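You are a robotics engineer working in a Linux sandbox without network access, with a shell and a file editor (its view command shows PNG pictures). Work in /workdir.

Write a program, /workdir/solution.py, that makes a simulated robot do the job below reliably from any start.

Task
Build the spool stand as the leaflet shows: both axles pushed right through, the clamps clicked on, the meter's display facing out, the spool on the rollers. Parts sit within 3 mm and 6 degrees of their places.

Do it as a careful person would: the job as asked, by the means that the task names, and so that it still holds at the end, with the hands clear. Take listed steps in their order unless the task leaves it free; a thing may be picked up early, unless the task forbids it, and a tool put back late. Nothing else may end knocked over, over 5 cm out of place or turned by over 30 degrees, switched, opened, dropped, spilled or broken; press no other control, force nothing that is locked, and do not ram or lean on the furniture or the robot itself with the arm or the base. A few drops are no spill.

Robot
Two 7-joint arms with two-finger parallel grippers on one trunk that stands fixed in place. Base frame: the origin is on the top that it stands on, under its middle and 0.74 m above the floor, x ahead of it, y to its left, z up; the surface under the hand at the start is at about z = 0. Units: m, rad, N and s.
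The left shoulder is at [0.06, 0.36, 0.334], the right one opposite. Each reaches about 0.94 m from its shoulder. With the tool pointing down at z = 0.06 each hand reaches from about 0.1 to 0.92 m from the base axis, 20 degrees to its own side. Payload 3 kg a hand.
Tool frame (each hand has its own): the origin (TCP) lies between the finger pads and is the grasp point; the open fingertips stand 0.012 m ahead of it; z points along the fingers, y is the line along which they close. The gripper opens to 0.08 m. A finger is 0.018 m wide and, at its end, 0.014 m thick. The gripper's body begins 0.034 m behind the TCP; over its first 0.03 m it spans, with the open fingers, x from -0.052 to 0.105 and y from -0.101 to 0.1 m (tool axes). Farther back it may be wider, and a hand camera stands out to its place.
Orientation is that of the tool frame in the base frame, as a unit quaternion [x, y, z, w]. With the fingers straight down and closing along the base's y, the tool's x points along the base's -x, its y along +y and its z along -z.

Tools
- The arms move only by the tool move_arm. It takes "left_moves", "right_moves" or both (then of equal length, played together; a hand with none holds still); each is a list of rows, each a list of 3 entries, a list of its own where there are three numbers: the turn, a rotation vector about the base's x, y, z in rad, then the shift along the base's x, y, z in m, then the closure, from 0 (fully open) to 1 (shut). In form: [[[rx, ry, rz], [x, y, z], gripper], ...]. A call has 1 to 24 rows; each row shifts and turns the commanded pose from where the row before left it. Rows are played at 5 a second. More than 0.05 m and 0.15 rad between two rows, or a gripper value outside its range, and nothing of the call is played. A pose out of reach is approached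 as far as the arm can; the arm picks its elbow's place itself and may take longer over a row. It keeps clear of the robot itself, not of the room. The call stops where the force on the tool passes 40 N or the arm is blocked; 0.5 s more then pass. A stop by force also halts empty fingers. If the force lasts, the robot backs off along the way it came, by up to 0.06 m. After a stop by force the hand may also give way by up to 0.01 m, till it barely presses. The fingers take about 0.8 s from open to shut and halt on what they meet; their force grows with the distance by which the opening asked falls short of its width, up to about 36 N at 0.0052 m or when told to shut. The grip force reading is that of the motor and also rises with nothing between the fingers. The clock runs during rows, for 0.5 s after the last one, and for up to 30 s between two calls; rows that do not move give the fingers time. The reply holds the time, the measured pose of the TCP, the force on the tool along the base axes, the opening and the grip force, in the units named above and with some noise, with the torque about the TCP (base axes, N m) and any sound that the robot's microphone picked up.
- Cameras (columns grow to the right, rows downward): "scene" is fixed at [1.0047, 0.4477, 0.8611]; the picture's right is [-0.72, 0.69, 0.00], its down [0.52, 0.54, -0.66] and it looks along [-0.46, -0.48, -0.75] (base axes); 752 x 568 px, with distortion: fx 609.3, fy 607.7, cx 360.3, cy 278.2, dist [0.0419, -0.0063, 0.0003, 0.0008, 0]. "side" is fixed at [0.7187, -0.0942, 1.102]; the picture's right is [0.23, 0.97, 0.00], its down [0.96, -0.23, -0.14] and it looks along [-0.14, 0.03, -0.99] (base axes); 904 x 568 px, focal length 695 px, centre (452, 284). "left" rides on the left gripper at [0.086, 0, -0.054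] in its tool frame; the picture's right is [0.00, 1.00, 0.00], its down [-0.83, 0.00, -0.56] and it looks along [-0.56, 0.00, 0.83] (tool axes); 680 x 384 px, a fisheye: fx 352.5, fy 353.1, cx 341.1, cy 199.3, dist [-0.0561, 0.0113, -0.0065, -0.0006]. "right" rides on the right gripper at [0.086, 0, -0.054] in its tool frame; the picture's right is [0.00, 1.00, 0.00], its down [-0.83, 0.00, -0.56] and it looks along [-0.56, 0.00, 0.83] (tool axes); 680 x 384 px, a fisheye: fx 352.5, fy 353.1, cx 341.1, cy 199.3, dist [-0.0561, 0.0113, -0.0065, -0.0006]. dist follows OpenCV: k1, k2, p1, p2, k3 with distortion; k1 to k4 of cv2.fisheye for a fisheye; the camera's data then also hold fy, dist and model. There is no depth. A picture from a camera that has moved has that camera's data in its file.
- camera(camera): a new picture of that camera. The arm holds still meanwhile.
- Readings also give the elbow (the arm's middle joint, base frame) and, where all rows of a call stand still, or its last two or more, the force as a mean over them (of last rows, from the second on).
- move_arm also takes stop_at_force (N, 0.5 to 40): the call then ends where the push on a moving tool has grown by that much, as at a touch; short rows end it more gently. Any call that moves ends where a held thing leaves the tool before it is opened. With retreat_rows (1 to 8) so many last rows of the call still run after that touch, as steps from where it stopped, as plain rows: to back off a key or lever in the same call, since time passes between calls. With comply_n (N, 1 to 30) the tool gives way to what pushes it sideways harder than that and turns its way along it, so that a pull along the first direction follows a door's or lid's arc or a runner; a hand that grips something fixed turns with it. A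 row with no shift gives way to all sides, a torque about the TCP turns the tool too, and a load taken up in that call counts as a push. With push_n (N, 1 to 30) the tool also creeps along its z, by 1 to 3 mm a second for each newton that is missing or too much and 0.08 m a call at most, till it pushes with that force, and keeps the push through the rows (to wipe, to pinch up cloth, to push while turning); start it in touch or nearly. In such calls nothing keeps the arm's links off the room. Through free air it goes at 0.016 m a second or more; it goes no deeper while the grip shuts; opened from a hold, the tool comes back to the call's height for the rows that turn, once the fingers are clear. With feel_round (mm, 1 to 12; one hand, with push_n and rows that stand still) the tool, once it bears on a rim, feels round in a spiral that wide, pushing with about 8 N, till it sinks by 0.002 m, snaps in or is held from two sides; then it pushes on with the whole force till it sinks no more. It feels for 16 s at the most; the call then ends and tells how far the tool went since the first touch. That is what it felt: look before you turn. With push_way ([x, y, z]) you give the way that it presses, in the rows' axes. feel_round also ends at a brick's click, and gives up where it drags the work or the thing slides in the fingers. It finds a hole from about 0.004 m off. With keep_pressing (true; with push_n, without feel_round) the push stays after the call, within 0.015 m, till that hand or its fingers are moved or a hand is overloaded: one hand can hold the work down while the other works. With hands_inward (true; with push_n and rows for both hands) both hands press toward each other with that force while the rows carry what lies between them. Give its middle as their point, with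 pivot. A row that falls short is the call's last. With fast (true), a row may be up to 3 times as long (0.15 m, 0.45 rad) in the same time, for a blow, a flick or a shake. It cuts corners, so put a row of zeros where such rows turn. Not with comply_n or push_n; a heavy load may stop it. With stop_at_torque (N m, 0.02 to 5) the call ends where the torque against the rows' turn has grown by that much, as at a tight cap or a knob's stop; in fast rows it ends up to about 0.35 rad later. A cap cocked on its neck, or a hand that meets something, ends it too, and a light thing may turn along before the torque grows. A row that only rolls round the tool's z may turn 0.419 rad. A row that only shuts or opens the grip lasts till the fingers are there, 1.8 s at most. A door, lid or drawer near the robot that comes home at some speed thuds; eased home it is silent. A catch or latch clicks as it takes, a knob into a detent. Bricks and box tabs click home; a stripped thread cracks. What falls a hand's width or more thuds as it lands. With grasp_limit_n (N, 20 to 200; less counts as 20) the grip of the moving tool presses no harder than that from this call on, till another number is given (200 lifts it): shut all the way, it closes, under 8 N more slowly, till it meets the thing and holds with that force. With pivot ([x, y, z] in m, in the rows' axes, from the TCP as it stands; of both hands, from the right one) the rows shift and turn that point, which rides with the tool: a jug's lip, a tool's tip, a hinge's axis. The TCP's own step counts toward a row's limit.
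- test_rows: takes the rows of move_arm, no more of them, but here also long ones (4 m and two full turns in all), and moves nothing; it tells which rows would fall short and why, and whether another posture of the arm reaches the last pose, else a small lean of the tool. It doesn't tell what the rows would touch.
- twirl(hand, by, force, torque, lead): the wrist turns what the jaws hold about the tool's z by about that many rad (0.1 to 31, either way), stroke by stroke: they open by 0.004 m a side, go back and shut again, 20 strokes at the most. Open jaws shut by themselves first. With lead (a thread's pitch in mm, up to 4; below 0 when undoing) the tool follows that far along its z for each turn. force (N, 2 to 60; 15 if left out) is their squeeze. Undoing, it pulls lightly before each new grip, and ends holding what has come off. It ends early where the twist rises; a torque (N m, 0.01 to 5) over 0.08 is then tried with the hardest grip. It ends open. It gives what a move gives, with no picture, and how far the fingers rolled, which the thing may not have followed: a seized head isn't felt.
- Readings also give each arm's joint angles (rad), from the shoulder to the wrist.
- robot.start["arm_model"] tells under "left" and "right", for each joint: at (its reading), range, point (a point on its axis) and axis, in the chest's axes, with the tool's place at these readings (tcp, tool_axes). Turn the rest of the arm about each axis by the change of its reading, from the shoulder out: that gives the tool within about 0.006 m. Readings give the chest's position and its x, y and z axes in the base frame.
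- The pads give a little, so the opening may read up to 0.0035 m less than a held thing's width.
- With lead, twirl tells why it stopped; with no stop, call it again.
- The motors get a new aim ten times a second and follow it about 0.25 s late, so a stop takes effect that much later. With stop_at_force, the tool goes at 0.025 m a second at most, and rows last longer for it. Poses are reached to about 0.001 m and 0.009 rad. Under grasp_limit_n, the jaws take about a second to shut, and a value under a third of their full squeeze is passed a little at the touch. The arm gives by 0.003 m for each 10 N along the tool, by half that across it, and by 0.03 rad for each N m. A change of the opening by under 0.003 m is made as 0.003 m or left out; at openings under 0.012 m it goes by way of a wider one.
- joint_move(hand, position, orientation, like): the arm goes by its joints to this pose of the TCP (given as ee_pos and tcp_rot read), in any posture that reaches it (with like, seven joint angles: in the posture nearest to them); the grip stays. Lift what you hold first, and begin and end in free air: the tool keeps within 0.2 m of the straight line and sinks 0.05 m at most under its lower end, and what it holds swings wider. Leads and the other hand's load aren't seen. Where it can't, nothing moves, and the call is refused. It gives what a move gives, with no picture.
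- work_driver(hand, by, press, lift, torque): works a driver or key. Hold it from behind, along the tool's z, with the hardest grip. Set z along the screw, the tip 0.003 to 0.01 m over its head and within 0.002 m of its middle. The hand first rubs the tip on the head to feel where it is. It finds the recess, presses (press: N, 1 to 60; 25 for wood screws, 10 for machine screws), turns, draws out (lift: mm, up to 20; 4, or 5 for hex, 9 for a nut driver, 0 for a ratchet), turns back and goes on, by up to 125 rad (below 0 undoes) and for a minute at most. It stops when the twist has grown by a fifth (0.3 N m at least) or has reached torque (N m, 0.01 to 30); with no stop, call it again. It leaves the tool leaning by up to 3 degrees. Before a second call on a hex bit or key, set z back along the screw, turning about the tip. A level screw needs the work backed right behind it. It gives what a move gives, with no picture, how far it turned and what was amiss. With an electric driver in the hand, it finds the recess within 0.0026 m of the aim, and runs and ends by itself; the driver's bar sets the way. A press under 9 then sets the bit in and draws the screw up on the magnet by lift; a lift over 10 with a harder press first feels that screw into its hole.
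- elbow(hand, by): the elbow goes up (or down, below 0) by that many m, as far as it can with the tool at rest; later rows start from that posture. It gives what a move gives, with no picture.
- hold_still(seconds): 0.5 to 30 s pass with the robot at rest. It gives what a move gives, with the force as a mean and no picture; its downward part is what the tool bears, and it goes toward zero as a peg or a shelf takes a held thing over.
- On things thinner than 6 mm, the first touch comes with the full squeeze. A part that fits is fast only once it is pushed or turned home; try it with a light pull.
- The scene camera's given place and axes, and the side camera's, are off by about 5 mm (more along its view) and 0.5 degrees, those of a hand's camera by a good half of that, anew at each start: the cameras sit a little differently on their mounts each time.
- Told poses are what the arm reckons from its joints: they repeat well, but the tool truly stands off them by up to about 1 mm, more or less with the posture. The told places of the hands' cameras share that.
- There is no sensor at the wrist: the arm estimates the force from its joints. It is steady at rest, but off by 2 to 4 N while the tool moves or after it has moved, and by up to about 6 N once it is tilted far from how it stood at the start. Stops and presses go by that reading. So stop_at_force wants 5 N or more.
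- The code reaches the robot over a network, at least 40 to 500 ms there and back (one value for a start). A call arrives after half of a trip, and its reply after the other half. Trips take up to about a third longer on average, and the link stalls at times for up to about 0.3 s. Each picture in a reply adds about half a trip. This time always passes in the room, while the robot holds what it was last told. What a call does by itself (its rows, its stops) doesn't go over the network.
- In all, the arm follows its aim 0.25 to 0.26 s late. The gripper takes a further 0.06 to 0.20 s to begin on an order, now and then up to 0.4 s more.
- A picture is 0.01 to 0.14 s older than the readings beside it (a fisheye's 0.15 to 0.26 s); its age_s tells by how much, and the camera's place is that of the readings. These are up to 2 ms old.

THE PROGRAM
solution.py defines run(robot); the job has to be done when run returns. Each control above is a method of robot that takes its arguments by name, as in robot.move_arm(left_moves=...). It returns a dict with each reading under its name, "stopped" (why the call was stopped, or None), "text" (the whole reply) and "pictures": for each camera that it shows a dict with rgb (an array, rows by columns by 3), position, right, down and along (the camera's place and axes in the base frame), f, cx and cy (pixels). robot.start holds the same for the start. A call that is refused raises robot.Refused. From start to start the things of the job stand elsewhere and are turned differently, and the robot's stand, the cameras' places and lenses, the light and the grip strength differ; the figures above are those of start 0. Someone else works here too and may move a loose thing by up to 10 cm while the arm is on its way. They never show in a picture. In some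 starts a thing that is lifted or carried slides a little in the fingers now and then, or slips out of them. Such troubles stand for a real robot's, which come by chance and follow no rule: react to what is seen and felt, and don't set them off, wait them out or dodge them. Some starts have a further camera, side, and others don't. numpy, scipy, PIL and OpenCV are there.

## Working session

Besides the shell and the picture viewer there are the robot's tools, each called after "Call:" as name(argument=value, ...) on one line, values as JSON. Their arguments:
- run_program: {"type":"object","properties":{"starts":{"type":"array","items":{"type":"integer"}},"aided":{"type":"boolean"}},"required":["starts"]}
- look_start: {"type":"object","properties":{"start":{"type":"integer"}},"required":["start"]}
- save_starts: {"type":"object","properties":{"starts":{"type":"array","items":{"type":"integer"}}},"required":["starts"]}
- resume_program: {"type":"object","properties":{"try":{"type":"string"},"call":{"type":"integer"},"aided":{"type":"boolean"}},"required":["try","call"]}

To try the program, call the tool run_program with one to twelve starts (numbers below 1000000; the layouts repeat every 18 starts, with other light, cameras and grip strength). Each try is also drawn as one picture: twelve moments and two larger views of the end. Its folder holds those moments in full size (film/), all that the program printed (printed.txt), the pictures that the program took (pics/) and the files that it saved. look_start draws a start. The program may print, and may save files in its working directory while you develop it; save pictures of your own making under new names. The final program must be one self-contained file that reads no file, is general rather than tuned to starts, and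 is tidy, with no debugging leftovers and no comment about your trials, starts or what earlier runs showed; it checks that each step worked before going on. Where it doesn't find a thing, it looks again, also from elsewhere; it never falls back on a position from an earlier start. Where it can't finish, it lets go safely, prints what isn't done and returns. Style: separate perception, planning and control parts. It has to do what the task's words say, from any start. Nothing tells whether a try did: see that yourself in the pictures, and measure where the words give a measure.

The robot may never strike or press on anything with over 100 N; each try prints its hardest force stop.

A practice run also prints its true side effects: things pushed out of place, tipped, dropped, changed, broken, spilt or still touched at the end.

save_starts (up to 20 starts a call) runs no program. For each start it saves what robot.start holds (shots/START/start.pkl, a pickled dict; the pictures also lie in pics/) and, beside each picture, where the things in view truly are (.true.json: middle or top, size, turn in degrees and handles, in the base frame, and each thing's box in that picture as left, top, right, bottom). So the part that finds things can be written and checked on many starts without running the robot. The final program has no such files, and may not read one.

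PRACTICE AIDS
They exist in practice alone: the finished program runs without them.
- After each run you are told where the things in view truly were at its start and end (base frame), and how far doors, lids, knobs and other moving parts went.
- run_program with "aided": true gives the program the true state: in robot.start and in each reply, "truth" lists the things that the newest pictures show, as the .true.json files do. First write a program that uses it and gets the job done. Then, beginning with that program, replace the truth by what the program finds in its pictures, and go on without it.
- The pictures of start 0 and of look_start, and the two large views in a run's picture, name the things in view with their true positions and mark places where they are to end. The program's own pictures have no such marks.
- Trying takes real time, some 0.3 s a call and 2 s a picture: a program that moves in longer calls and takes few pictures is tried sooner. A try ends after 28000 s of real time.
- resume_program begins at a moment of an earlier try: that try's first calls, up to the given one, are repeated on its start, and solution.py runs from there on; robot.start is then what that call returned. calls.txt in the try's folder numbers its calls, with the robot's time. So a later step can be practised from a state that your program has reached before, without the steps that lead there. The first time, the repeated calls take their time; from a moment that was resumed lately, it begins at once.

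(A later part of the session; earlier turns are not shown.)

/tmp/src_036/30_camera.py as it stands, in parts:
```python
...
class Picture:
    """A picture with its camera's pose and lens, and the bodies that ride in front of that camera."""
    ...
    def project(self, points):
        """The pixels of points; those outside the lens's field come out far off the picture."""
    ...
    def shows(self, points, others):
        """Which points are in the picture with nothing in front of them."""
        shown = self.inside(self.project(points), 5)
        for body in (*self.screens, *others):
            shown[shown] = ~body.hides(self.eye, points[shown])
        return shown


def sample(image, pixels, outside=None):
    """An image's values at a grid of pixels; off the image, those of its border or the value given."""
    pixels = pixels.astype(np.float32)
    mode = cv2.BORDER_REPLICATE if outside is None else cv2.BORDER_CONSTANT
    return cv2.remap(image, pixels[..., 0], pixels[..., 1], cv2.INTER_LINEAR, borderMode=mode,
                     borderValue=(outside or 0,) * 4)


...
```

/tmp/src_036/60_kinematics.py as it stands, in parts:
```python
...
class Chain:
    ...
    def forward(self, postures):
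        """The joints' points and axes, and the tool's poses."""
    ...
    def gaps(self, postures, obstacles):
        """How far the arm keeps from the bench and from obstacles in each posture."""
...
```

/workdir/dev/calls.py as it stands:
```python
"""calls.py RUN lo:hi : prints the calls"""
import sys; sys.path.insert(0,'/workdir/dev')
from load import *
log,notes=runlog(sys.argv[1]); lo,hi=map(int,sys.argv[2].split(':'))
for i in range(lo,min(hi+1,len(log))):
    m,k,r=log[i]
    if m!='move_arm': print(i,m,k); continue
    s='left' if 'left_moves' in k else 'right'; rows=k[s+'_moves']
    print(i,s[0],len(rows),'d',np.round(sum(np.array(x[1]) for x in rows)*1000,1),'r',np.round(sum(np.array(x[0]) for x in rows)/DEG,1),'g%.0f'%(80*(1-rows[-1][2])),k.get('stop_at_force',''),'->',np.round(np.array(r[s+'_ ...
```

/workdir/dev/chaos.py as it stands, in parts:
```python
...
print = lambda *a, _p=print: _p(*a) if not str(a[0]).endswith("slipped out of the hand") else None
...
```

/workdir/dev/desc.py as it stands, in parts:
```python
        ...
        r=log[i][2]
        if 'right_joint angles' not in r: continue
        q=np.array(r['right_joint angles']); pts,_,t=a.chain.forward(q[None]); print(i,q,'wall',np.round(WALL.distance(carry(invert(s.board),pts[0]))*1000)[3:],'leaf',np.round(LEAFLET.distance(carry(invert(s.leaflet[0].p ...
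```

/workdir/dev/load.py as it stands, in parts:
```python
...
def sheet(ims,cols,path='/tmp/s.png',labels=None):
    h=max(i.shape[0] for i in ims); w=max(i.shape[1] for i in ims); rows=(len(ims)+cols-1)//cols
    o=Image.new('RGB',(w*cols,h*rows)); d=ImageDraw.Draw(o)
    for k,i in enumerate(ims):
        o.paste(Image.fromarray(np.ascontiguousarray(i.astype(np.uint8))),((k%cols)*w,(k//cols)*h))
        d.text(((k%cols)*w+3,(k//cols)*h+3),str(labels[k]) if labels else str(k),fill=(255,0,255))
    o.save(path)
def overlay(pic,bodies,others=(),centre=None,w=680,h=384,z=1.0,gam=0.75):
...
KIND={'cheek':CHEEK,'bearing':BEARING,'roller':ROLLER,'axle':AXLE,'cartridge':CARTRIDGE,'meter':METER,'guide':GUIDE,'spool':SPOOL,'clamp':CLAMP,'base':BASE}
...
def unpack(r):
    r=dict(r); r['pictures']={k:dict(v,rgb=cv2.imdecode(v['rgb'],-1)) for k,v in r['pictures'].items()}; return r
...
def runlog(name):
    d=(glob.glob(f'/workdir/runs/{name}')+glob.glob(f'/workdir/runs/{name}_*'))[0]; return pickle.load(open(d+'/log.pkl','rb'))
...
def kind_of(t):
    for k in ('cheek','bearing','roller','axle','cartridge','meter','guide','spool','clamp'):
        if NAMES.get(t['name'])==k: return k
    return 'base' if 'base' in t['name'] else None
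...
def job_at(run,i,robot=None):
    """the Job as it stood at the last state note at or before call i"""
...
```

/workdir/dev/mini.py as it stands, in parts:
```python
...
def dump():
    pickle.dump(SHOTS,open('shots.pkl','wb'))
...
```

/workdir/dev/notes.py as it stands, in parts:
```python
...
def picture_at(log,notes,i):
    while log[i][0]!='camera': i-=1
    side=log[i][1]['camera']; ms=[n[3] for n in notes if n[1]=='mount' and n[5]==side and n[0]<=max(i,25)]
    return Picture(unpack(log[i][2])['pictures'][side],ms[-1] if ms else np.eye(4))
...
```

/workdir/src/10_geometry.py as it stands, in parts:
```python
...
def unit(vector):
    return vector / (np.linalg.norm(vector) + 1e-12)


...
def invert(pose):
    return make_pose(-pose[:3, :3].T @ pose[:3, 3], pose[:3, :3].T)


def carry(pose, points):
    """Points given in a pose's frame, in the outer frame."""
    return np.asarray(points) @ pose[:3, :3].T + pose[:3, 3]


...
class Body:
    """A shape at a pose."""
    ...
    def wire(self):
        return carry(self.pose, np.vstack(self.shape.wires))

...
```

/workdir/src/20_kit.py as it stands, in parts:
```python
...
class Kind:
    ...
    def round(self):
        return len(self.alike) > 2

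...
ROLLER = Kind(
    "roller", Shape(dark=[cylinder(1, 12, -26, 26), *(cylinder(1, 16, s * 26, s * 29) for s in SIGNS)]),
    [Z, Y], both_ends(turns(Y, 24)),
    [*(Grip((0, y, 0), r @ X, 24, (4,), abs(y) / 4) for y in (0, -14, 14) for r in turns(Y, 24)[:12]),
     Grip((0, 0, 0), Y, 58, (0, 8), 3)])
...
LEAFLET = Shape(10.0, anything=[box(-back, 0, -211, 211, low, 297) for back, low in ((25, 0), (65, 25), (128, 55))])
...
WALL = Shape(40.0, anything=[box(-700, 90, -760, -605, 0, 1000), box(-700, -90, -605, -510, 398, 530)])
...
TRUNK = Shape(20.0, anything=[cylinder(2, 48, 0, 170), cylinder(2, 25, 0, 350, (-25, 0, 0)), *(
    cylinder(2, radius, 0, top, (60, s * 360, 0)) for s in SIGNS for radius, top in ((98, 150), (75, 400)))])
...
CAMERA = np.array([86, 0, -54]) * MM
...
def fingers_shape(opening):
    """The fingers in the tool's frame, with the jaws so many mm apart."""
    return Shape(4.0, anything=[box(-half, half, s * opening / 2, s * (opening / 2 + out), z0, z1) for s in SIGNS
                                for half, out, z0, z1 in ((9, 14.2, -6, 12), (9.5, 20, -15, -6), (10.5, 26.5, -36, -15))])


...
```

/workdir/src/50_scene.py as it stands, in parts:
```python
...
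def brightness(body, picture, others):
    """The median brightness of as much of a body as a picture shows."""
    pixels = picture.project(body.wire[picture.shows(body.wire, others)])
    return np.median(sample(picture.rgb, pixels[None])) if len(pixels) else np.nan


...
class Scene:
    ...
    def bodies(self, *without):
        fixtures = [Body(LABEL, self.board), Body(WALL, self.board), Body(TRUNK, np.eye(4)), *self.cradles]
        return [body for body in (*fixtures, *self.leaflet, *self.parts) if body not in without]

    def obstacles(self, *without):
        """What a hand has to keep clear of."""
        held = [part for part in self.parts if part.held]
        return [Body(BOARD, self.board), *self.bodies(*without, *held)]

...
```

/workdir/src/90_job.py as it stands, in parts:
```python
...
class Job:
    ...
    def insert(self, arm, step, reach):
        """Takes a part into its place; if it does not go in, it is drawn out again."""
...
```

```bash
cd /workdir && export OMP_NUM_THREADS=1 && cat > dev/seated_stats.py <<'E'
import sys; sys.path.insert(0,'/workdir/dev')
from load import *
from notes import picture_at
import load
rows=[]
for name in sys.argv[2:]:
    name=name.split('/')[-1]
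    try: log,notes=runlog(name)
    except Exception: continue
    for k,n in enumerate(notes):
        if n[1]!='seated': continue
        i=j=n[0]
        while log[j][0]!='camera': j-=1
        kind=KIND[n[2]]; m=carry(n[3],kind.shape.middle); T=[t for t in (log[j][2].get('truth') or []) if kind_of(t)==n[2]]
        t=min(T,key=lambda t:np.linalg.norm(np.array(t['centre'])-m)) if T else None
        err=1000*np.linalg.norm(m-t['centre']) if t else 999
        mis=notes[k+1][5] if k+1<len(notes) and notes[k+1][1]=='misfit' and notes[k+1][0]==i else None
        extra=None
        if kind is ROLLER:
            job,step=job_at(name,i); s=job.scene; p=picture_at(log,notes,i); a=job.arms[log[j][1]['camera']=='right']
            part=Body(kind.shape,n[3]); others=[b for b in s.bodies() if not(getattr(b,'kind',None) is kind and np.linalg.norm(b.middle-m)<0.01)]
            p.screens=[Body(fingers_shape(round(a.width)),a.pose)] if np.linalg.norm(carry(a.pose,CAMERA)-p.eye)<0.01 else []
            px=p.project(part.wire[p.shows(part.wire,others)]); v=sample(p.rgb,px[None])[0].mean(1) if len(px) else np.zeros(1)
            bb=brightness(s.base,p,[q for q in s.seated if q in others])
            extra=(np.percentile(v,[25,50,75,90])/bb, np.linalg.norm(p.eye-m))
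        rows.append((name,i,n[2],n[4],n[5][0],err,t and t.get('tilt'),mis,extra,t and t['centre']))
pickle.dump(rows,open(sys.argv[1],'wb'))
E
(python dev/seated_stats.py /tmp/ss1.pkl runs/039* runs/038* runs/036* > /tmp/f1.txt 2>&1 &); python dev/seated_stats.py /tmp/ss2.pkl runs/037* runs/035* runs/034_start7* ; sleep 15; cat /tmp/f1.txt; python - <<'E'
import pickle,numpy as np
np.set_printoptions(precision=2,suppress=True,linewidth=200)
R=pickle.load(open('/tmp/ss1.pkl','rb'))+pickle.load(open('/tmp/ss2.pkl','rb'))
for k in dict.fromkeys(r[2] for r in R):
    for lab,S in (('true',[r for r in R if r[2]==k and r[5]<4]),('false',[r for r in R if r[2]==k and r[5]>=4])):
        if S: print(k,lab,len(S),'found',np.percentile([r[3] for r in S],[0,5,50,95,100]),'col',np.percentile([r[4] for r in S],[0,5,50,95,100]))
for r in R:
    if r[2]=='roller' and r[5]>=4: print(r[0],r[1],'%.2f %.2f %.0f'%r[3:6],r[8])
S=np.array([np.r_[r[8][0],r[8][1]] for r in R if r[2]=='roller' and r[5]<4]); print(np.percentile(S,[0,5,50,95,100],axis=0))
for r in R:
    if r[2]=='cheek' and r[3]<0.6 and r[5]<4: print(r[:7])
    if r[2]=='cartridge' and r[7] is not None and (abs(r[7][0])>1.5 or r[9][2]>0.0335): print(r[:7],np.round(r[7],1),r[9])
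E
```

```text
cartridge true 32 found [0.8  0.81 0.94 1.   1.  ] col [0.52 0.53 0.64 0.86 0.91]
cartridge false 21 found [0.42 0.45 0.56 0.69 0.7 ] col [-0.48 -0.43 -0.38 -0.33  0.75]
cheek true 65 found [0.4  0.66 0.74 0.81 0.83] col [0.94 0.96 0.99 1.   1.  ]
cheek false 22 found [0.27 0.3  0.46 0.54 0.63] col [-1.   -1.   -1.   -0.26  0.04]
bearing true 115 found [0.96 0.97 0.99 1.   1.  ] col [0.5  0.55 0.74 0.86 0.92]
bearing false 5 found [0.96 0.96 0.97 0.99 0.99] col [0.52 0.53 0.61 0.65 0.66]
roller true 54 found [0.7  0.76 0.83 0.9  0.93] col [0.77 0.8  0.87 0.93 0.96]
roller false 8 found [0.46 0.47 0.7  0.8  0.85] col [0.18 0.24 0.6  0.87 0.88]
axle true 53 found [0.77 0.79 0.92 1.   1.  ] col [0.64 0.9  1.46 1.5  1.5 ]
axle false 8 found [0.15 0.16 0.38 0.73 0.77] col [-0.73 -0.72 -0.32 -0.16 -0.15]
clamp true 51 found [0.93 0.96 1.   1.   1.  ] col [0.88 0.92 0.97 1.   1.  ]
clamp false 14 found [0.38 0.39 0.6  0.82 0.91] col [-1.   -1.   -1.   -0.44 -0.43]
guide true 25 found [0.86 0.87 0.92 0.98 1.  ] col [0.9  0.92 0.99 1.   1.  ]
guide false 32 found [0.07 0.08 0.42 0.8  0.81] col [-1.   -1.   -1.    0.09  0.23]
meter true 42 found [0.75 0.77 0.86 0.98 0.99] col [0.8  0.88 0.98 1.02 1.04]
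meter false 4 found [0.59 0.6  0.75 0.83 0.83] col [0.23 0.23 0.53 0.95 0.97]
spool true 23 found [0.77 0.81 0.88 0.92 0.92] col [0.72 0.73 0.79 0.84 0.84]
spool false 3 found [0.53 0.54 0.57 0.58 0.58] col [0.38 0.41 0.74 0.79 0.8 ]
039_start40 273 0.69 0.59 171 (array([0.33, 0.54, 0.82, 0.94]), np.float64(0.23471839978882264))
039_start42 506 0.72 0.60 73 (array([0.51, 0.68, 0.93, 1.2 ]), np.float64(0.23784951752236336))
039_start42 512 0.49 0.18 73 (array([0.65, 0.96, 1.27, 1.51]), np.float64(0.23499930122228607))
039_start42 554 0.72 0.62 81 (array([0.4 , 0.58, 0.78, 1.  ]), np.float64(0.2397467717459002))
039_start83 327 0.85 0.84 6 (array([0.29, 0.32, 0.37, 0.5 ]), np.float64(0.14769272086782753))
037_start83 459 0.71 0.88 5 (array([0.34, 0.38, 0.47, 0.63]), np.float64(0.14594529396509778))
037_start95 345 0.64 0.56 78 (array([0.49, 0.7 , 0.95, 1.24]), np.float64(0.23772368070558153))
037_start95 350 0.46 0.35 78 (array([0.8 , 1.18, 1.55, 1.69]), np.float64(0.23935545871456707))
[[0.31 0.35 0.42 0.53 0.13]
 [0.32 0.36 0.45 0.58 0.13]
 [0.35 0.43 0.56 0.7  0.14]
 [0.4  0.5  0.68 0.85 0.15]
 [0.41 0.53 0.71 0.93 0.15]]
('039_start36', 177, 'cheek', np.float64(0.40336134453781514), np.float64(0.9999999077841613), np.float64(0.9446976028813587), 180)
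('039_start37', 230, 'cheek', np.float64(0.5076335877862596), np.float64(0.9996068253509006), np.float64(0.7341642572718057), 180)
('039_start49', 44, 'cartridge', np.float64(0.7010309278350515), np.float64(0.7480233558698126), np.float64(5.962137296306302), 14) [-0.8  2.   0.7] [0.5, -0.015, 0.036]
```

```bash
cd /workdir && export OMP_NUM_THREADS=1 && python - <<'E'
import pickle,numpy as np
np.set_printoptions(precision=3,suppress=True,linewidth=200)
R=pickle.load(open('/tmp/ss1.pkl','rb'))+pickle.load(open('/tmp/ss2.pkl','rb'))
for r in R:
    if r[5]>=4 and r[4]>0.3 and r[2]!='roller': print(r[0],r[1],r[2],'%.2f %.2f %.0f'%r[3:6],r[6],None if r[7] is None else np.round(r[7],1),r[9])
E
python dev/story.py 039_start49 0; python dev/notes.py 039_start49 -p 39,44; python dev/calls.py 039_start49 28:50 | grep -v test_rows | cut -c1-170
```

```text
039_start39 180 bearing 0.97 0.57 4 90 [3.3 2.8 0.7] [0.54, 0.026, 0.052]
039_start39 674 meter 0.82 0.97 4 0 [1.4 1.  0.3] [0.583, -0.01, 0.034]
039_start40 800 spool 0.58 0.80 10 90 [1.7 1.6 0.2] [0.492, -0.009, 0.117]
039_start42 918 spool 0.53 0.38 10 90 None [0.507, -0.009, 0.117]
039_start42 922 spool 0.57 0.74 7 90 [-0.1  3.6  0.1] [0.507, -0.009, 0.117]
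039_start49 44 cartridge 0.70 0.75 6 14 [-0.8  2.   0.7] [0.5, -0.015, 0.036]
039_start83 272 bearing 0.99 0.66 4 90 [2.2 1.5 1.2] [0.541, -0.146, 0.052]
036_start88 661 meter 0.83 0.83 6 0 [5.  1.5 1.8] [0.49, 0.051, 0.034]
037_start82 222 bearing 0.97 0.61 4 90 [3.2 1.9 1.1] [0.541, 0.026, 0.052]
037_start93 218 bearing 0.96 0.63 5 90 [2.9 2.5 0.7] [0.54, -0.046, 0.052]
034_start75 137 bearing 0.96 0.52 4 90 [3.3 2.9 0.7] [0.54, 0.026, 0.052]
   32 confirm cartridge 0.90 0.93 T[ 570 -135   22] y90 t0 e[ 0.5 -1.4 -0. ]
   35 confirm cartridge 0.86 0.88 T[ 570 -135   22] y90 t0 e[ 0.7 -1.   0.1]
   39 grip r Y36 spot(0, 0, 20) pose[   1.    0.   27.   -0. -180.   -0.]
   41 drop 0
   41 trouble the cartridge slipped out of the hand
   44 seated cartridge 0.70  T[500 -15  36] y91 t14 e[ 2.3  2.3 -5. ]
   44 misfit [-0.8  2.   0.7]
28 elbow {'hand': 'right', 'by': 0.3}
29 camera {'camera': 'right'}
31 r 18 d [ 144.2 -161.4 -148.7] r [ 42.3 -25.6  51. ] g80  -> [ 571.1 -206.   176.4] F [0.3, -0.9, 0.2] w80.0  
32 camera {'camera': 'right'}
34 r 19 d [ -0.6  69.6 -96.4] r [-16.3  11.7 -88.9] g54  -> [ 571.  -136.1   79.8] F [0.4, 0.1, -1.5] w54.0  
35 camera {'camera': 'right'}
36 r 3 d [  0.3   0.3 -14.8] r [-0.  -0.   0.3] g54  -> [ 571.2 -135.9   64.5] F [0.8, 0.6, 0.3] w54.0  
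37 r 9 d [  0.    0.  -29.4] r [0. 0. 0.] g54 8 -> [ 571.3 -135.6   35.4] F [0.4, -0.9, -0.1] w54.0  
38 r 2 d [0 0 0] r [0. 0. 0.] g0  -> [ 571.1 -135.7   35.1] F [0.5, -0.7, 0.0] w35.5  
39 r 3 d [ 0.  0. 20.] r [0. 0. 0.] g0  -> [ 570.9 -135.6   55.1] F [0.8, 0.3, -1.0] w35.5  
41 r 9 d [-68.8 124.    6.4] r [ 0.1 -0.  -0.1] g45  -> [500.7 -11.4  63.8] F [0.0, 0.1, 0.5] w45.5 stopped in row 9 (right hand): the force 
43 r 11 d [-53.9  -0.2 103.1] r [  0.6 -15.3   0.5] g0  -> [446.9 -11.6 167.7] F [0.4, 0.5, 0.8] w0.0  
44 camera {'camera': 'right'}
46 r 24 d [ 103.4 -359.1   60.6] r [-17.8  22.6  87.1] g0  -> [ 550.5 -369.8  229.3] F [0.1, 1.7, 0.0] w0.0  
47 elbow {'hand': 'right', 'by': 0.3}
48 camera {'camera': 'right'}
50 r 15 d [  39.8   25.7 -139.3] r [  5.7  -6.  -89.6] g30  -> [ 590.8 -343.9   90.6] F [0.2, 0.5, -0.7] w30.0  
```

View /tmp/s.png

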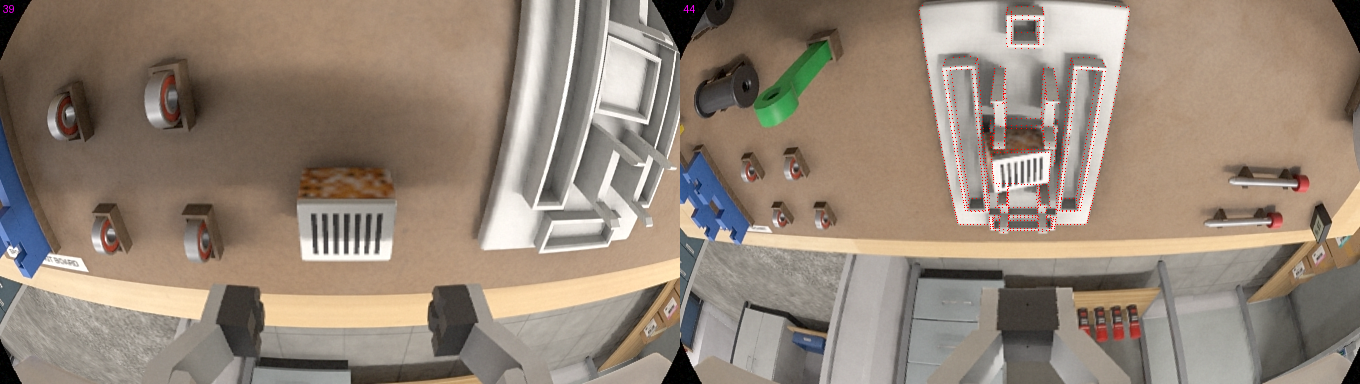

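```bash
cd /workdir && export OMP_NUM_THREADS=1 && cat dev/sub.py | head -20; for r in 36 45 48; do python dev/calls.py 039_start$r 0:2000 | grep -i "blocked" | cut -c1-200 | head -5; done; cat src/60_kinematics.py; python dev/story.py 039_start45 2 | head -50
```

```text
import glob
def sub(f,a,b,n=1):
    f=glob.glob(f'/workdir/src/{f}*')[0]; s=open(f).read(); assert s.count(a)>=1,(f,a); assert n==0 or s.count(a)==n,(f,a,s.count(a)); open(f,'w').write(s.replace(a,b))
def between(f,a,b,new):
    """replaces from the start of a up to (not including) b; b=None: to the end"""
    f=glob.glob(f'/workdir/src/{f}*')[0]; s=open(f).read(); i=s.index(a); j=len(s) if b is None else s.index(b,i+1); open(f,'w').write(s[:i]+new+s[j:])


# ---------------------------------------------------------------------------------------------
# Planning: the arm's postures
# ---------------------------------------------------------------------------------------------

class Chain:
    """An arm's kinematics, for many postures at once."""
    ELBOW_SWINGS = (0.0, -0.45, 0.45, -0.9, 0.9)
    TIGHTEST_WRIST = -0.2
    # How thick the arm is at four points from the elbow to the wrist, beside the wrist and at the flange.
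    RADII = (0.1, 0.08, 0.1, 0.095, 0.085, 0.08)

    def __init__(self, model, chest):
        self.rest = np.array(model["at"])
        self.low, self.high = np.array(model["range"]).T
        self.low[5] = max(self.low[5], self.TIGHTEST_WRIST)
        self.jams = []
        self.points, self.axes = carry(chest, model["point"]), np.array(model["axis"]) @ chest[:3, :3].T
        self.tool = chest @ make_pose(model["tcp"], Rotation.from_matrix(model["tool_axes"]).as_matrix().T)

    def forward(self, postures):
        """The joints' points and axes, and the tool's poses."""
        poses, points, axes = np.tile(np.eye(4), (len(postures), 1, 1)), [], []
        for point, axis, change in zip(self.points, self.axes, (postures - self.rest).T):
            points.append(poses[:, :3, :3] @ point + poses[:, :3, 3])
            axes.append(poses[:, :3, :3] @ axis)
            link = np.tile(np.eye(4), (len(postures), 1, 1))
            link[:, :3, :3] = turn(np.outer(change, unit(axis)))
            link[:, :3, 3] = point - link[:, :3, :3] @ point
            poses = poses @ link
        return np.stack(points, 1), np.stack(axes, 1), poses @ self.tool

    def solve(self, goals, third):
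        """Postures that reach poses with the third joint held, and whether they do."""
        postures = np.tile([0, 0.3, 0, 2.0, 0, 1.0, 0], (len(goals), 1))
        postures[:, 2] = third
        wanted, have = (poses[:, :3, 3] - self.points[0] for poses in (goals, self.forward(postures)[2]))
        postures[:, 0] = np.arctan2(np.cross(have, wanted) @ self.axes[0], (have * wanted)[:, :2].sum(1))
        free = [0, 1, 3, 4, 5]
        for _ in range(16):
            points, axes, poses = self.forward(postures)
            tip, along = poses[:, None, :3, 3], poses[:, None, :3, 2]
            miss = np.hstack([goals[:, :3, 3] - tip[:, 0], 0.3 * (goals[:, :3, 2] - along[:, 0])])
            slopes = np.dstack([np.cross(axes, tip - points), 0.3 * np.cross(axes, along)])[:, free]
            step = np.linalg.solve(slopes @ slopes.transpose(0, 2, 1) + 1e-3 * np.eye(5), slopes @ miss[..., None])
            postures[:, free] += step[..., 0] / np.maximum(1, 2 * np.abs(step).max(1))
            postures = np.clip(postures, self.low, self.high)
        have, wanted = poses[:, :3, 0], goals[:, :3, 0]
        roll = np.arctan2((np.cross(have, wanted) * axes[:, 6]).sum(1), (have * wanted).sum(1))
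        middle = (self.low[6] + self.high[6]) / 2
        postures[:, 6] = middle + (roll - middle + np.pi) % (2 * np.pi) - np.pi
        return postures, np.linalg.norm(miss, axis=1) < 2 * MM

    def gaps(self, postures, obstacles):
        """How far the arm keeps from the bench and from obstacles in each posture."""
        points, axes, _ = self.forward(postures)
        forearm = [points[:, 3] + share * (points[:, 4] - points[:, 3]) for share in (0, 0.35, 0.7, 1)]
        links = np.stack([*forearm, points[:, 4] + 0.05 * axes[:, 5], points[:, 6]], 1).reshape(-1, 3)
        tall = [body for body in obstacles if body.corners[:, 2].max() > 0.04]
        gaps = np.min([links[:, 2], *(body.shape.distance(carry(invert(body.pose), links)) for body in tall)], 0)
        return (gaps.reshape(len(postures), -1) - self.RADII).min(1)

    def postures(self, goals, obstacles):
        """The easiest posture for each pose, and its strain; that is infinite where there is none."""
        count = len(self.ELBOW_SWINGS)
        postures, reached = self.solve(np.repeat(goals, count, 0), np.tile(self.ELBOW_SWINGS, len(goals)))
        room = np.minimum(postures - self.low, self.high - postures)
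        strain = (2 * np.exp(-room / 0.15).sum(1) + 4 * np.exp(-room[:, 6] / 0.3) + postures[:, 2] ** 2
                  + 0.15 * postures[:, 4] ** 2 + 3 * np.exp(-(postures[:, 3] - 0.5) / 0.2))
        strain += sum(5 * np.exp(-np.linalg.norm(postures - jam, axis=1) / 0.6) for jam in self.jams)
        strain += 12 * np.maximum(-np.repeat(goals[:, 1, 3], count) * np.sign(self.points[0, 1]) - 0.15, 0)
        gaps = self.gaps(postures, obstacles)
        strain += 2 * np.exp(-gaps / 0.015)
        strain = np.where(reached & (room.min(1) > 0.08) & (gaps > 0), strain, np.inf).reshape(-1, count)
        return postures.reshape(-1, count, 7)[np.arange(len(goals)), strain.argmin(1)], strain.min(1)
   208 confirm cheek 0.81 0.97 T[ 550 -405   27] y90 t0 e[-1.  -0.  -0.6]
   211 confirm cheek 0.69 0.98 T[ 550 -405   27] y90 t0 e[-0.4 -0.3 -0.6]
   217 grip r Y12 spot(-40, 0, 29) pose[-40.   0.  38. 180.   0.   0.]
   219 drop 0
   219 trouble the cheek slipped out of the hand
   241 found cheek 0.48  T[ 545 -364   27] y90 t0 e[ 0.8 -0.4 -0.3]
   244 confirm cheek 0.87 0.97 T[ 545 -364   27] y90 t0 e[ 1.3 -0.5 -0.5]
   244 shove [-26. -15.  -0.]
   268 found cheek 0.68  T[ 545 -385   19] y90 t72 e[-0.2 -1.2 -1. ]
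   272 confirm cheek 0.80 1.00 T[ 545 -385   19] y90 t72 e[ 1.1 -1.2 -3.4]
   275 trouble the right arm was stopped in row 23 (right hand): the arm was blocked (forearm on something outside); the commanded pose is now the measured one
   278 confirm cheek 0.85 0.96 T[ 545 -385   19] y90 t72 e[ 0.1 -1.4 -1. ]
   282 confirm cheek 0.75 0.96 T[ 545 -385   19] y90 t72 e[-0.  -1.3  0.6]
   284 trouble the right arm was stopped in row 6 (right hand): the arm was blocked (forearm on something outside); the commanded pose is now the measured one
   287 confirm cheek 0.84 0.95 T[ 545 -385   19] y90 t72 e[-0.7 -1.2 -0.3]
   291 confirm cheek 0.72 0.95 T[ 545 -385   19] y90 t72 e[ 0.1 -1.   0.7]
   293 trouble the right arm was stopped in row 9 (right hand): the arm was blocked (forearm on something outside); the commanded pose is now the measured one
   296 confirm cheek 0.86 0.96 T[ 545 -385   19] y90 t72 e[ 0.3 -1.1 -1.2]
   299 confirm cheek 0.78 0.97 T[ 545 -385   19] y90 t72 e[ 0.  -1.2 -0.6]
   301 trouble the right arm was stopped in row 5 (right hand): the arm was blocked (forearm on something outside); the commanded pose is now the measured one
   305 confirm cheek 0.80 0.99 T[ 545 -385   19] y90 t72 e[ 0.8 -1.2 -3. ]
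   308 confirm cheek 0.77 0.94 T[ 545 -385   19] y90 t72 e[-0.3 -1.3 -0.3]
   311 trouble the right arm was stopped in row 6 (right hand): the arm was blocked (forearm on something outside); the commanded pose is now the measured one
   315 confirm cheek 0.81 0.99 T[ 545 -385   19] y90 t72 e[ 1.3 -1.4 -3.6]
   318 confirm cheek 0.75 0.93 T[ 545 -385   19] y90 t72 e[-0.2 -1.5 -0.4]
   320 trouble the right arm was stopped in row 7 (right hand): the arm was blocked (forearm on something outside); the commanded pose is now the measured one
   324 confirm cheek 0.80 1.00 T[ 545 -385   19] y90 t72 e[ 1.  -1.  -3.4]
   327 confirm cheek 0.75 0.94 T[ 545 -385   19] y90 t72 e[-0.2 -1.1 -0.2]
   330 trouble the right arm was stopped in row 8 (right hand): the arm was blocked (forearm on something outside); the commanded pose is now the measured one
   334 confirm cheek 0.78 1.00 T[ 545 -385   19] y90 t72 e[ 1.2 -1.1 -3.5]
   337 confirm cheek 0.75 0.96 T[ 545 -385   19] y90 t72 e[-0.1 -1.2 -0.1]
   340 trouble the right arm was stopped in row 1 (right hand): the arm was blocked (forearm on something outside); the commanded pose is now the measured one
   344 confirm cheek 0.55 -1.00 T[ 527 -422  196] y-1 t42 e[  18.    41.9 -170.5]
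   344 trouble the cheek is not where it was
   501 found cheek 0.50  T[ 452 -458   25] y168 t174 e[-0.4  0.1  0.2]
   504 confirm cheek 0.87 0.77 T[ 452 -458   25] y168 t174 e[1.1 1.2 1.4]
   507 confirm cheek 0.95 0.98 T[ 452 -458   25] y168 t174 e[ 0.  -0.8 -1.4]
   513 grip r Y12 spot(40, 0, 29) pose[  41.   -0.   21.    0.   -0. -180.]
   517 held cheek 0.00  T[ 498 -151  162] y180 t90 e[ 0.3  0.6 -1.1]
   522 hand cheek 0.70  T[ 498 -151  162] y180 t90 e[ 1.2 -0.3  0.5]
   532 grip l Y12 spot(-40, 0, 29) pose[-40.   0.  38. 180.  -0.  -0.]
   532 trouble the right arm was stopped in row 2 (right hand): the arm was blocked (forearm on something outside); the commanded pose is now the measured one
   538 held cheek 0.00  T[500 -48  62] y90 t1 e[ 1.3 -1.   0.5]
   543 push 0.5 [0.6 0.1 1.7]
   544 held cheek 0.00  T[500 -46  37] y90 t1 e[ 1.1 -1.3  0.7]
   544 misfit [1.2 0.4 0.1]
   547 seated cheek 0.80  T[500 -46  37] y90 t0 e[ 1.8 -0.1  0.7]
   547 misfit [1.2 1.9 2.6]
```

```bash
cd /workdir && export OMP_NUM_THREADS=1 && cat > /tmp/blk.py <<'E'
import sys; sys.path.insert(0,'/workdir/dev')
from load import *
for name in sys.argv[1:]:
    name=name.split('/')[-1]
    try: log,notes=runlog(name)
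    except Exception: continue
    for i,(m,k,r) in enumerate(log):
        st=r.get('stopped') or ''
        if 'blocked' in st:
            try: job,step=job_at(name,i)
            except Exception: print(name,i,'early'); continue
            side='right' if 'right' in st else 'left'; a=job.arms[side=='right']; q=np.array(r[side+'_joint angles'])
            pts,axes,tool=a.chain.forward(q[None]); B=invert(job.scene.board)
            obs=job.scene.obstacles(); g=[(a.chain.gaps(q[None],[o])[0],o) for o in obs]; gg,o=min(g,key=lambda x:x[0])
            nm=getattr(o,'kind',None) and o.kind.name or {id(WALL):'wall',id(LEAFLET):'leaflet',id(TRUNK):'trunk'}.get(id(o.shape),'?')
            print(name,i,side,st[st.index('blocked')+8:][:28],'q',q,'elbow',carry(B,pts[0,3]),'wrist',carry(B,pts[0,4]),'tcp',carry(B,tool[0,:3,3]),'gap %.3f %s'%(gg,nm))
E
python /tmp/blk.py runs/039* runs/038* runs/037* | cut -c1-230; ls runs/039_start45/film | head -20
```

```text
039_start36 526 right (forearm on something outsid q [-0.21  0.47 -0.05  2.33  1.35  1.68 -2.3 ] elbow [-0.21 -0.4   0.58] wrist [-0.01 -0.46  0.24] tcp [ 0.02 -0.25  0.16] gap -0.008 wall
039_start45 267 right (forearm on something outsid q [-0.52  0.45  0.46  1.83 -0.12  1.21 -1.97] elbow [-0.22 -0.42  0.59] wrist [ 0.13 -0.42  0.42] tcp [ 0.16 -0.4   0.2 ] gap 0.007 wall
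039_start45 274 right (forearm on something outsid q [-0.68  0.31  0.44  2.42  0.54  0.68 -2.17] elbow [-0.27 -0.43  0.61] wrist [-0.03 -0.45  0.3 ] tcp [ 0.03 -0.4   0.09] gap -0.034 wall
039_start45 284 right (forearm on something outsid q [-0.57  0.35  0.43  2.53  0.18  0.32 -1.92] elbow [-0.25 -0.42  0.61] wrist [-0.05 -0.4   0.27] tcp [ 0.03 -0.39  0.06] gap 0.008 wall
039_start45 293 right (forearm on something outsid q [-0.43  0.39  0.29  2.5   0.3   0.29 -2.02] elbow [-0.23 -0.41  0.6 ] wrist [-0.05 -0.4   0.25] tcp [ 0.03 -0.4   0.04] gap 0.016 wall
039_start45 301 right (forearm on something outsid q [-0.42  0.38  0.22  2.42  0.69  0.55 -2.42] elbow [-0.24 -0.41  0.6 ] wrist [-0.03 -0.43  0.27] tcp [ 0.03 -0.4   0.05] gap -0.010 wall
039_start45 311 right (forearm on something outsid q [-0.39  0.39  0.2   2.42  0.73  0.55 -2.46] elbow [-0.23 -0.41  0.6 ] wrist [-0.03 -0.43  0.26] tcp [ 0.03 -0.4   0.05] gap -0.007 wall
039_start45 320 right (forearm on something outsid q [-0.38  0.4   0.19  2.42  0.73  0.54 -2.46] elbow [-0.23 -0.41  0.59] wrist [-0.03 -0.42  0.26] tcp [ 0.03 -0.4   0.04] gap -0.002 wall
039_start45 330 right (forearm on something outsid q [-0.36  0.4   0.17  2.41  0.75  0.55 -2.47] elbow [-0.23 -0.41  0.59] wrist [-0.02 -0.43  0.26] tcp [ 0.03 -0.4   0.04] gap -0.002 wall
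039_start45 340 right (forearm on something outsid q [-0.44  0.43  0.26  2.42  0.7   0.49 -2.44] elbow [-0.23 -0.42  0.59] wrist [-0.03 -0.42  0.25] tcp [ 0.03 -0.39  0.03] gap 0.002 wall
039_start45 398 right (forearm on something outsid q [-0.07  0.73 -0.12  1.39  0.59  1.57  0.67] elbow [-0.15 -0.38  0.51] wrist [ 0.22 -0.45  0.38] tcp [ 0.22 -0.35  0.18] gap 0.030 wall
039_start45 532 right (forearm on something outsid q [-0.32  0.6   0.33  2.32  1.47  1.41  0.25] elbow [-0.18 -0.4   0.55] wrist [-0.   -0.34  0.2 ] tcp [ 0.02 -0.14  0.12] gap 0.011 wall
039_start48 360 right (forearm on something outsid q [-0.47  0.57  0.63  2.08  0.67  1.31 -1.29] elbow [-0.19 -0.41  0.56] wrist [ 0.08 -0.3   0.3 ] tcp [ 0.03 -0.14  0.15] gap 0.003 wall
037_start87 504 right (forearm on something outsid q [ 1.74 -0.48 -1.6   2.46 -0.39  0.93 -1.37] elbow [-0.31 -0.43  0.61] wrist [-0.03 -0.28  0.39] tcp [ 0.   -0.21  0.18] gap 0.014 wall
00_0s.png
01_65s.png
02_115s.png
03_289s.png
04_450s.png
05_696s.png
06_956s.png
07_1178s.png
08_1455s.png
09_1990s.png
10_2450s.png
11_2884s.png
```

```bash
cd /workdir && export OMP_NUM_THREADS=1 && python - <<'E'
import sys; sys.path.insert(0,'/workdir/dev')
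from load import *
ims=[]
for name in ('039_start45','039_start48'):
    log,notes=runlog(name); st=unpack(log[0][2]); job,_=job_at(name,100)
    p=Picture(st['pictures']['scene']); print(job.scene.board[:3,3],p.eye)
    ims.append(overlay(p,[Body(WALL,job.scene.board)],w=752,h=568))
sheet(ims,2)
E
python - <<'E'
from PIL import Image
a=Image.open('/tmp/s.png'); b=Image.open('/workdir/runs/039_start45/film/04_450s.png'); c=Image.open('/workdir/runs/039_start45/film/05_696s.png'); print(b.size)
b=b.resize((752,int(752*b.size[1]/b.size[0]))); c=c.resize(b.size)
o=Image.new('RGB',(1504,568+b.size[1])); o.paste(a,(0,0)); o.paste(b,(0,568)); o.paste(c,(752,568)); o.save('/tmp/s.png')
E
```

```text
[ 0.48 -0.01 -0.  ] [ 1.06 -0.59  0.73]
[ 0.48 -0.01 -0.  ] [ 1.04 -0.61  0.74]
(640, 400)
```

View /tmp/s.png

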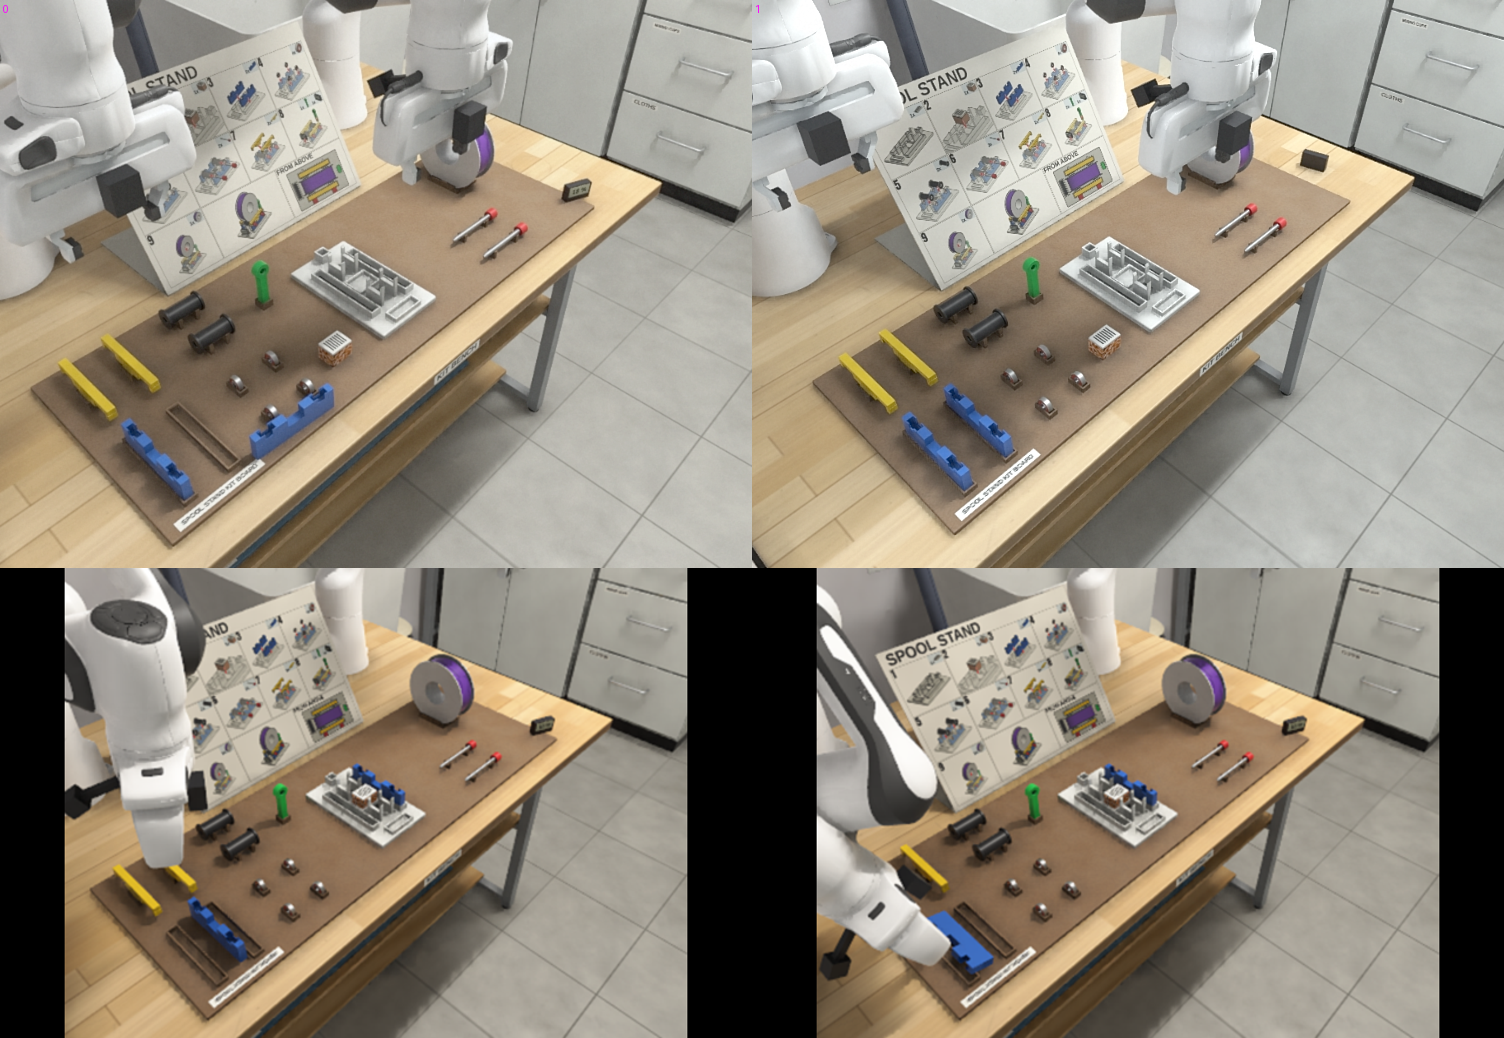

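```bash
cd /workdir && export OMP_NUM_THREADS=1 && cat > /tmp/el.py <<'E'
import sys; sys.path.insert(0,'/workdir/dev')
from load import *
from notes import picture_at
rows=[]; ims=[]; labs=[]
for name in sys.argv[1:]:
    name=name.split('/')[-1]; log,notes=runlog(name); job,_=job_at(name,100); a=job.arms[1]; B=invert(job.scene.board)
    Q=np.array([r['right_joint angles'] for m,k,r in log if 'right_joint angles' in r]); bl=np.array(['blocked' in (r.get('stopped') or '') for m,k,r in log if 'right_joint angles' in r])
    pts,axes,tool=a.chain.forward(Q); E=np.array([r['right_elbow'] for m,k,r in log if 'right_joint angles' in r])
    rows.append((name,Q,bl,carry(B,pts),axes@B[:3,:3].T,carry(B,E)))
    if name[-2:] in('45','48','36','87'):
        tgt=carry(job.scene.board,(-0.2,-0.55,0.45)); best=[]
        for i,(m,k,r) in enumerate(log):
            if m=='camera':
                d=r['pictures'][k['camera']]; v=unit(tgt-d['position']); best.append((v@d['along'],i))
        c,i=max(best); p=picture_at(log,notes,i); ims.append(overlay(p,[Body(WALL,job.scene.board)],gam=0.6)); labs.append((name,i,round(c,2)))
pickle.dump(rows,open('/tmp/el.pkl','wb')); sheet(ims,2,labels=labs)
E
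python /tmp/el.py runs/039* runs/037* ; python - <<'E'
import pickle,numpy as np
np.set_printoptions(precision=3,suppress=True,linewidth=200)
rows=pickle.load(open('/tmp/el.pkl','rb'))
print(rows[0][3][0],rows[0][4][0],rows[0][5][0])
for name,Q,bl,P,A,E in rows:
    e=P[:,3]; ok=~bl
    i=np.argsort(np.where(ok,e[:,1]+0.5*(e[:,2]-0.6),9))[0]
    print(name,bl.sum(),e[i],Q[i])
E
```

```text
[[-0.492  0.014  0.334]
 [-0.492  0.014  0.334]
 [-0.567  0.079  0.634]
 [-0.504  0.033  0.66 ]
 [-0.199 -0.195  0.562]
 [-0.199 -0.195  0.562]
 [-0.129 -0.248  0.455]] [[-0.     0.     1.   ]
 [ 0.652  0.758 -0.   ]
 [-0.238  0.204  0.95 ]
 [ 0.593  0.805 -0.025]
 [ 0.713 -0.539 -0.448]
 [ 0.603  0.798  0.   ]
 [-0.     0.    -1.   ]] [-0.504  0.033  0.66 ]
039_start106 0 [-0.311 -0.244  0.419] [-0.234  1.058  0.229  1.293  0.864  2.079 -1.827]
039_start36 1 [-0.209 -0.395  0.58 ] [-0.253  0.464  0.117  2.354  1.415  1.578 -2.299]
039_start37 0 [-0.206 -0.41   0.573] [-0.248  0.494 -0.063  2.299  1.295  1.707 -0.201]
039_start38 0 [-0.449 -0.448  0.644] [ 0.745 -0.475 -0.675  2.733 -0.044  0.757 -1.417]
039_start39 0 [-0.115 -0.319  0.448] [-0.14   1.086  1.1    1.808  0.97   0.401 -1.593]
039_start40 0 [-0.463 -0.474  0.633] [ 0.784 -0.555 -0.805  2.456 -0.428  1.131  0.253]
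039_start42 0 [-0.458 -0.441  0.645] [ 0.648 -0.48  -0.641  2.737 -0.031  0.792 -1.487]
039_start45 11 [-0.489 -0.461  0.634] [ 0.567 -0.565 -0.745  2.759 -0.145  0.846 -1.566]
039_start48 1 [-0.109 -0.373  0.438] [-0.066  0.991 -0.042  1.29   0.819  2.058  0.38 ]
039_start49 0 [-0.172 -0.395  0.541] [-0.262  0.634  0.251  1.772  0.644  1.501  0.298]
039_start80 0 [-0.461 -0.441  0.645] [ 0.611 -0.473 -0.658  2.454 -0.312  1.1    0.157]
039_start83 0 [-0.456 -0.397  0.625] [ 0.869 -0.602 -0.873  2.447 -0.489  1.155  0.302]
037_start101 0 [-0.645 -0.301  0.564] [ 0.075 -1.019 -0.431  2.915 -0.387  1.229 -0.023]
037_start106 0 [-0.261 -0.174  0.468] [ 0.168  0.901 -0.25   1.34   0.955  1.932  0.209]
037_start80 0 [-0.463 -0.414  0.651] [ 0.436 -0.433 -0.492  2.466 -0.23   1.077  0.099]
037_start82 0 [-0.45  -0.424  0.65 ] [ 0.639 -0.433 -0.543  2.731  0.059  0.75  -1.475]
037_start83 0 [-0.46  -0.359  0.64 ] [ 0.705 -0.51  -0.737  2.454 -0.375  1.112  0.208]
037_start87 1 [-0.397 -0.436  0.63 ] [ 1.211 -0.517 -1.021  2.716 -0.536  0.887  0.658]
037_start89 0 [-0.471 -0.452  0.641] [ 0.607 -0.51  -0.688  2.745 -0.079  0.81  -1.527]
037_start90 0 [-0.463 -0.436  0.646] [ 0.588 -0.473 -0.635  2.466 -0.304  1.086  0.15 ]
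037_start91 0 [-0.462 -0.452  0.64 ] [ 0.691 -0.506 -0.723  2.457 -0.368  1.107  0.204]
037_start93 0 [-0.443 -0.443  0.646] [ 0.759 -0.456 -0.66   2.726 -0.009  0.747 -1.419]
037_start95 0 [-0.142 -0.369  0.492] [-0.307  0.815  0.215  1.497  0.588  1.81   0.222]
037_start96 0 [-0.462 -0.427  0.649] [ 0.515 -0.447 -0.567  2.464 -0.26   1.079  0.117]
```

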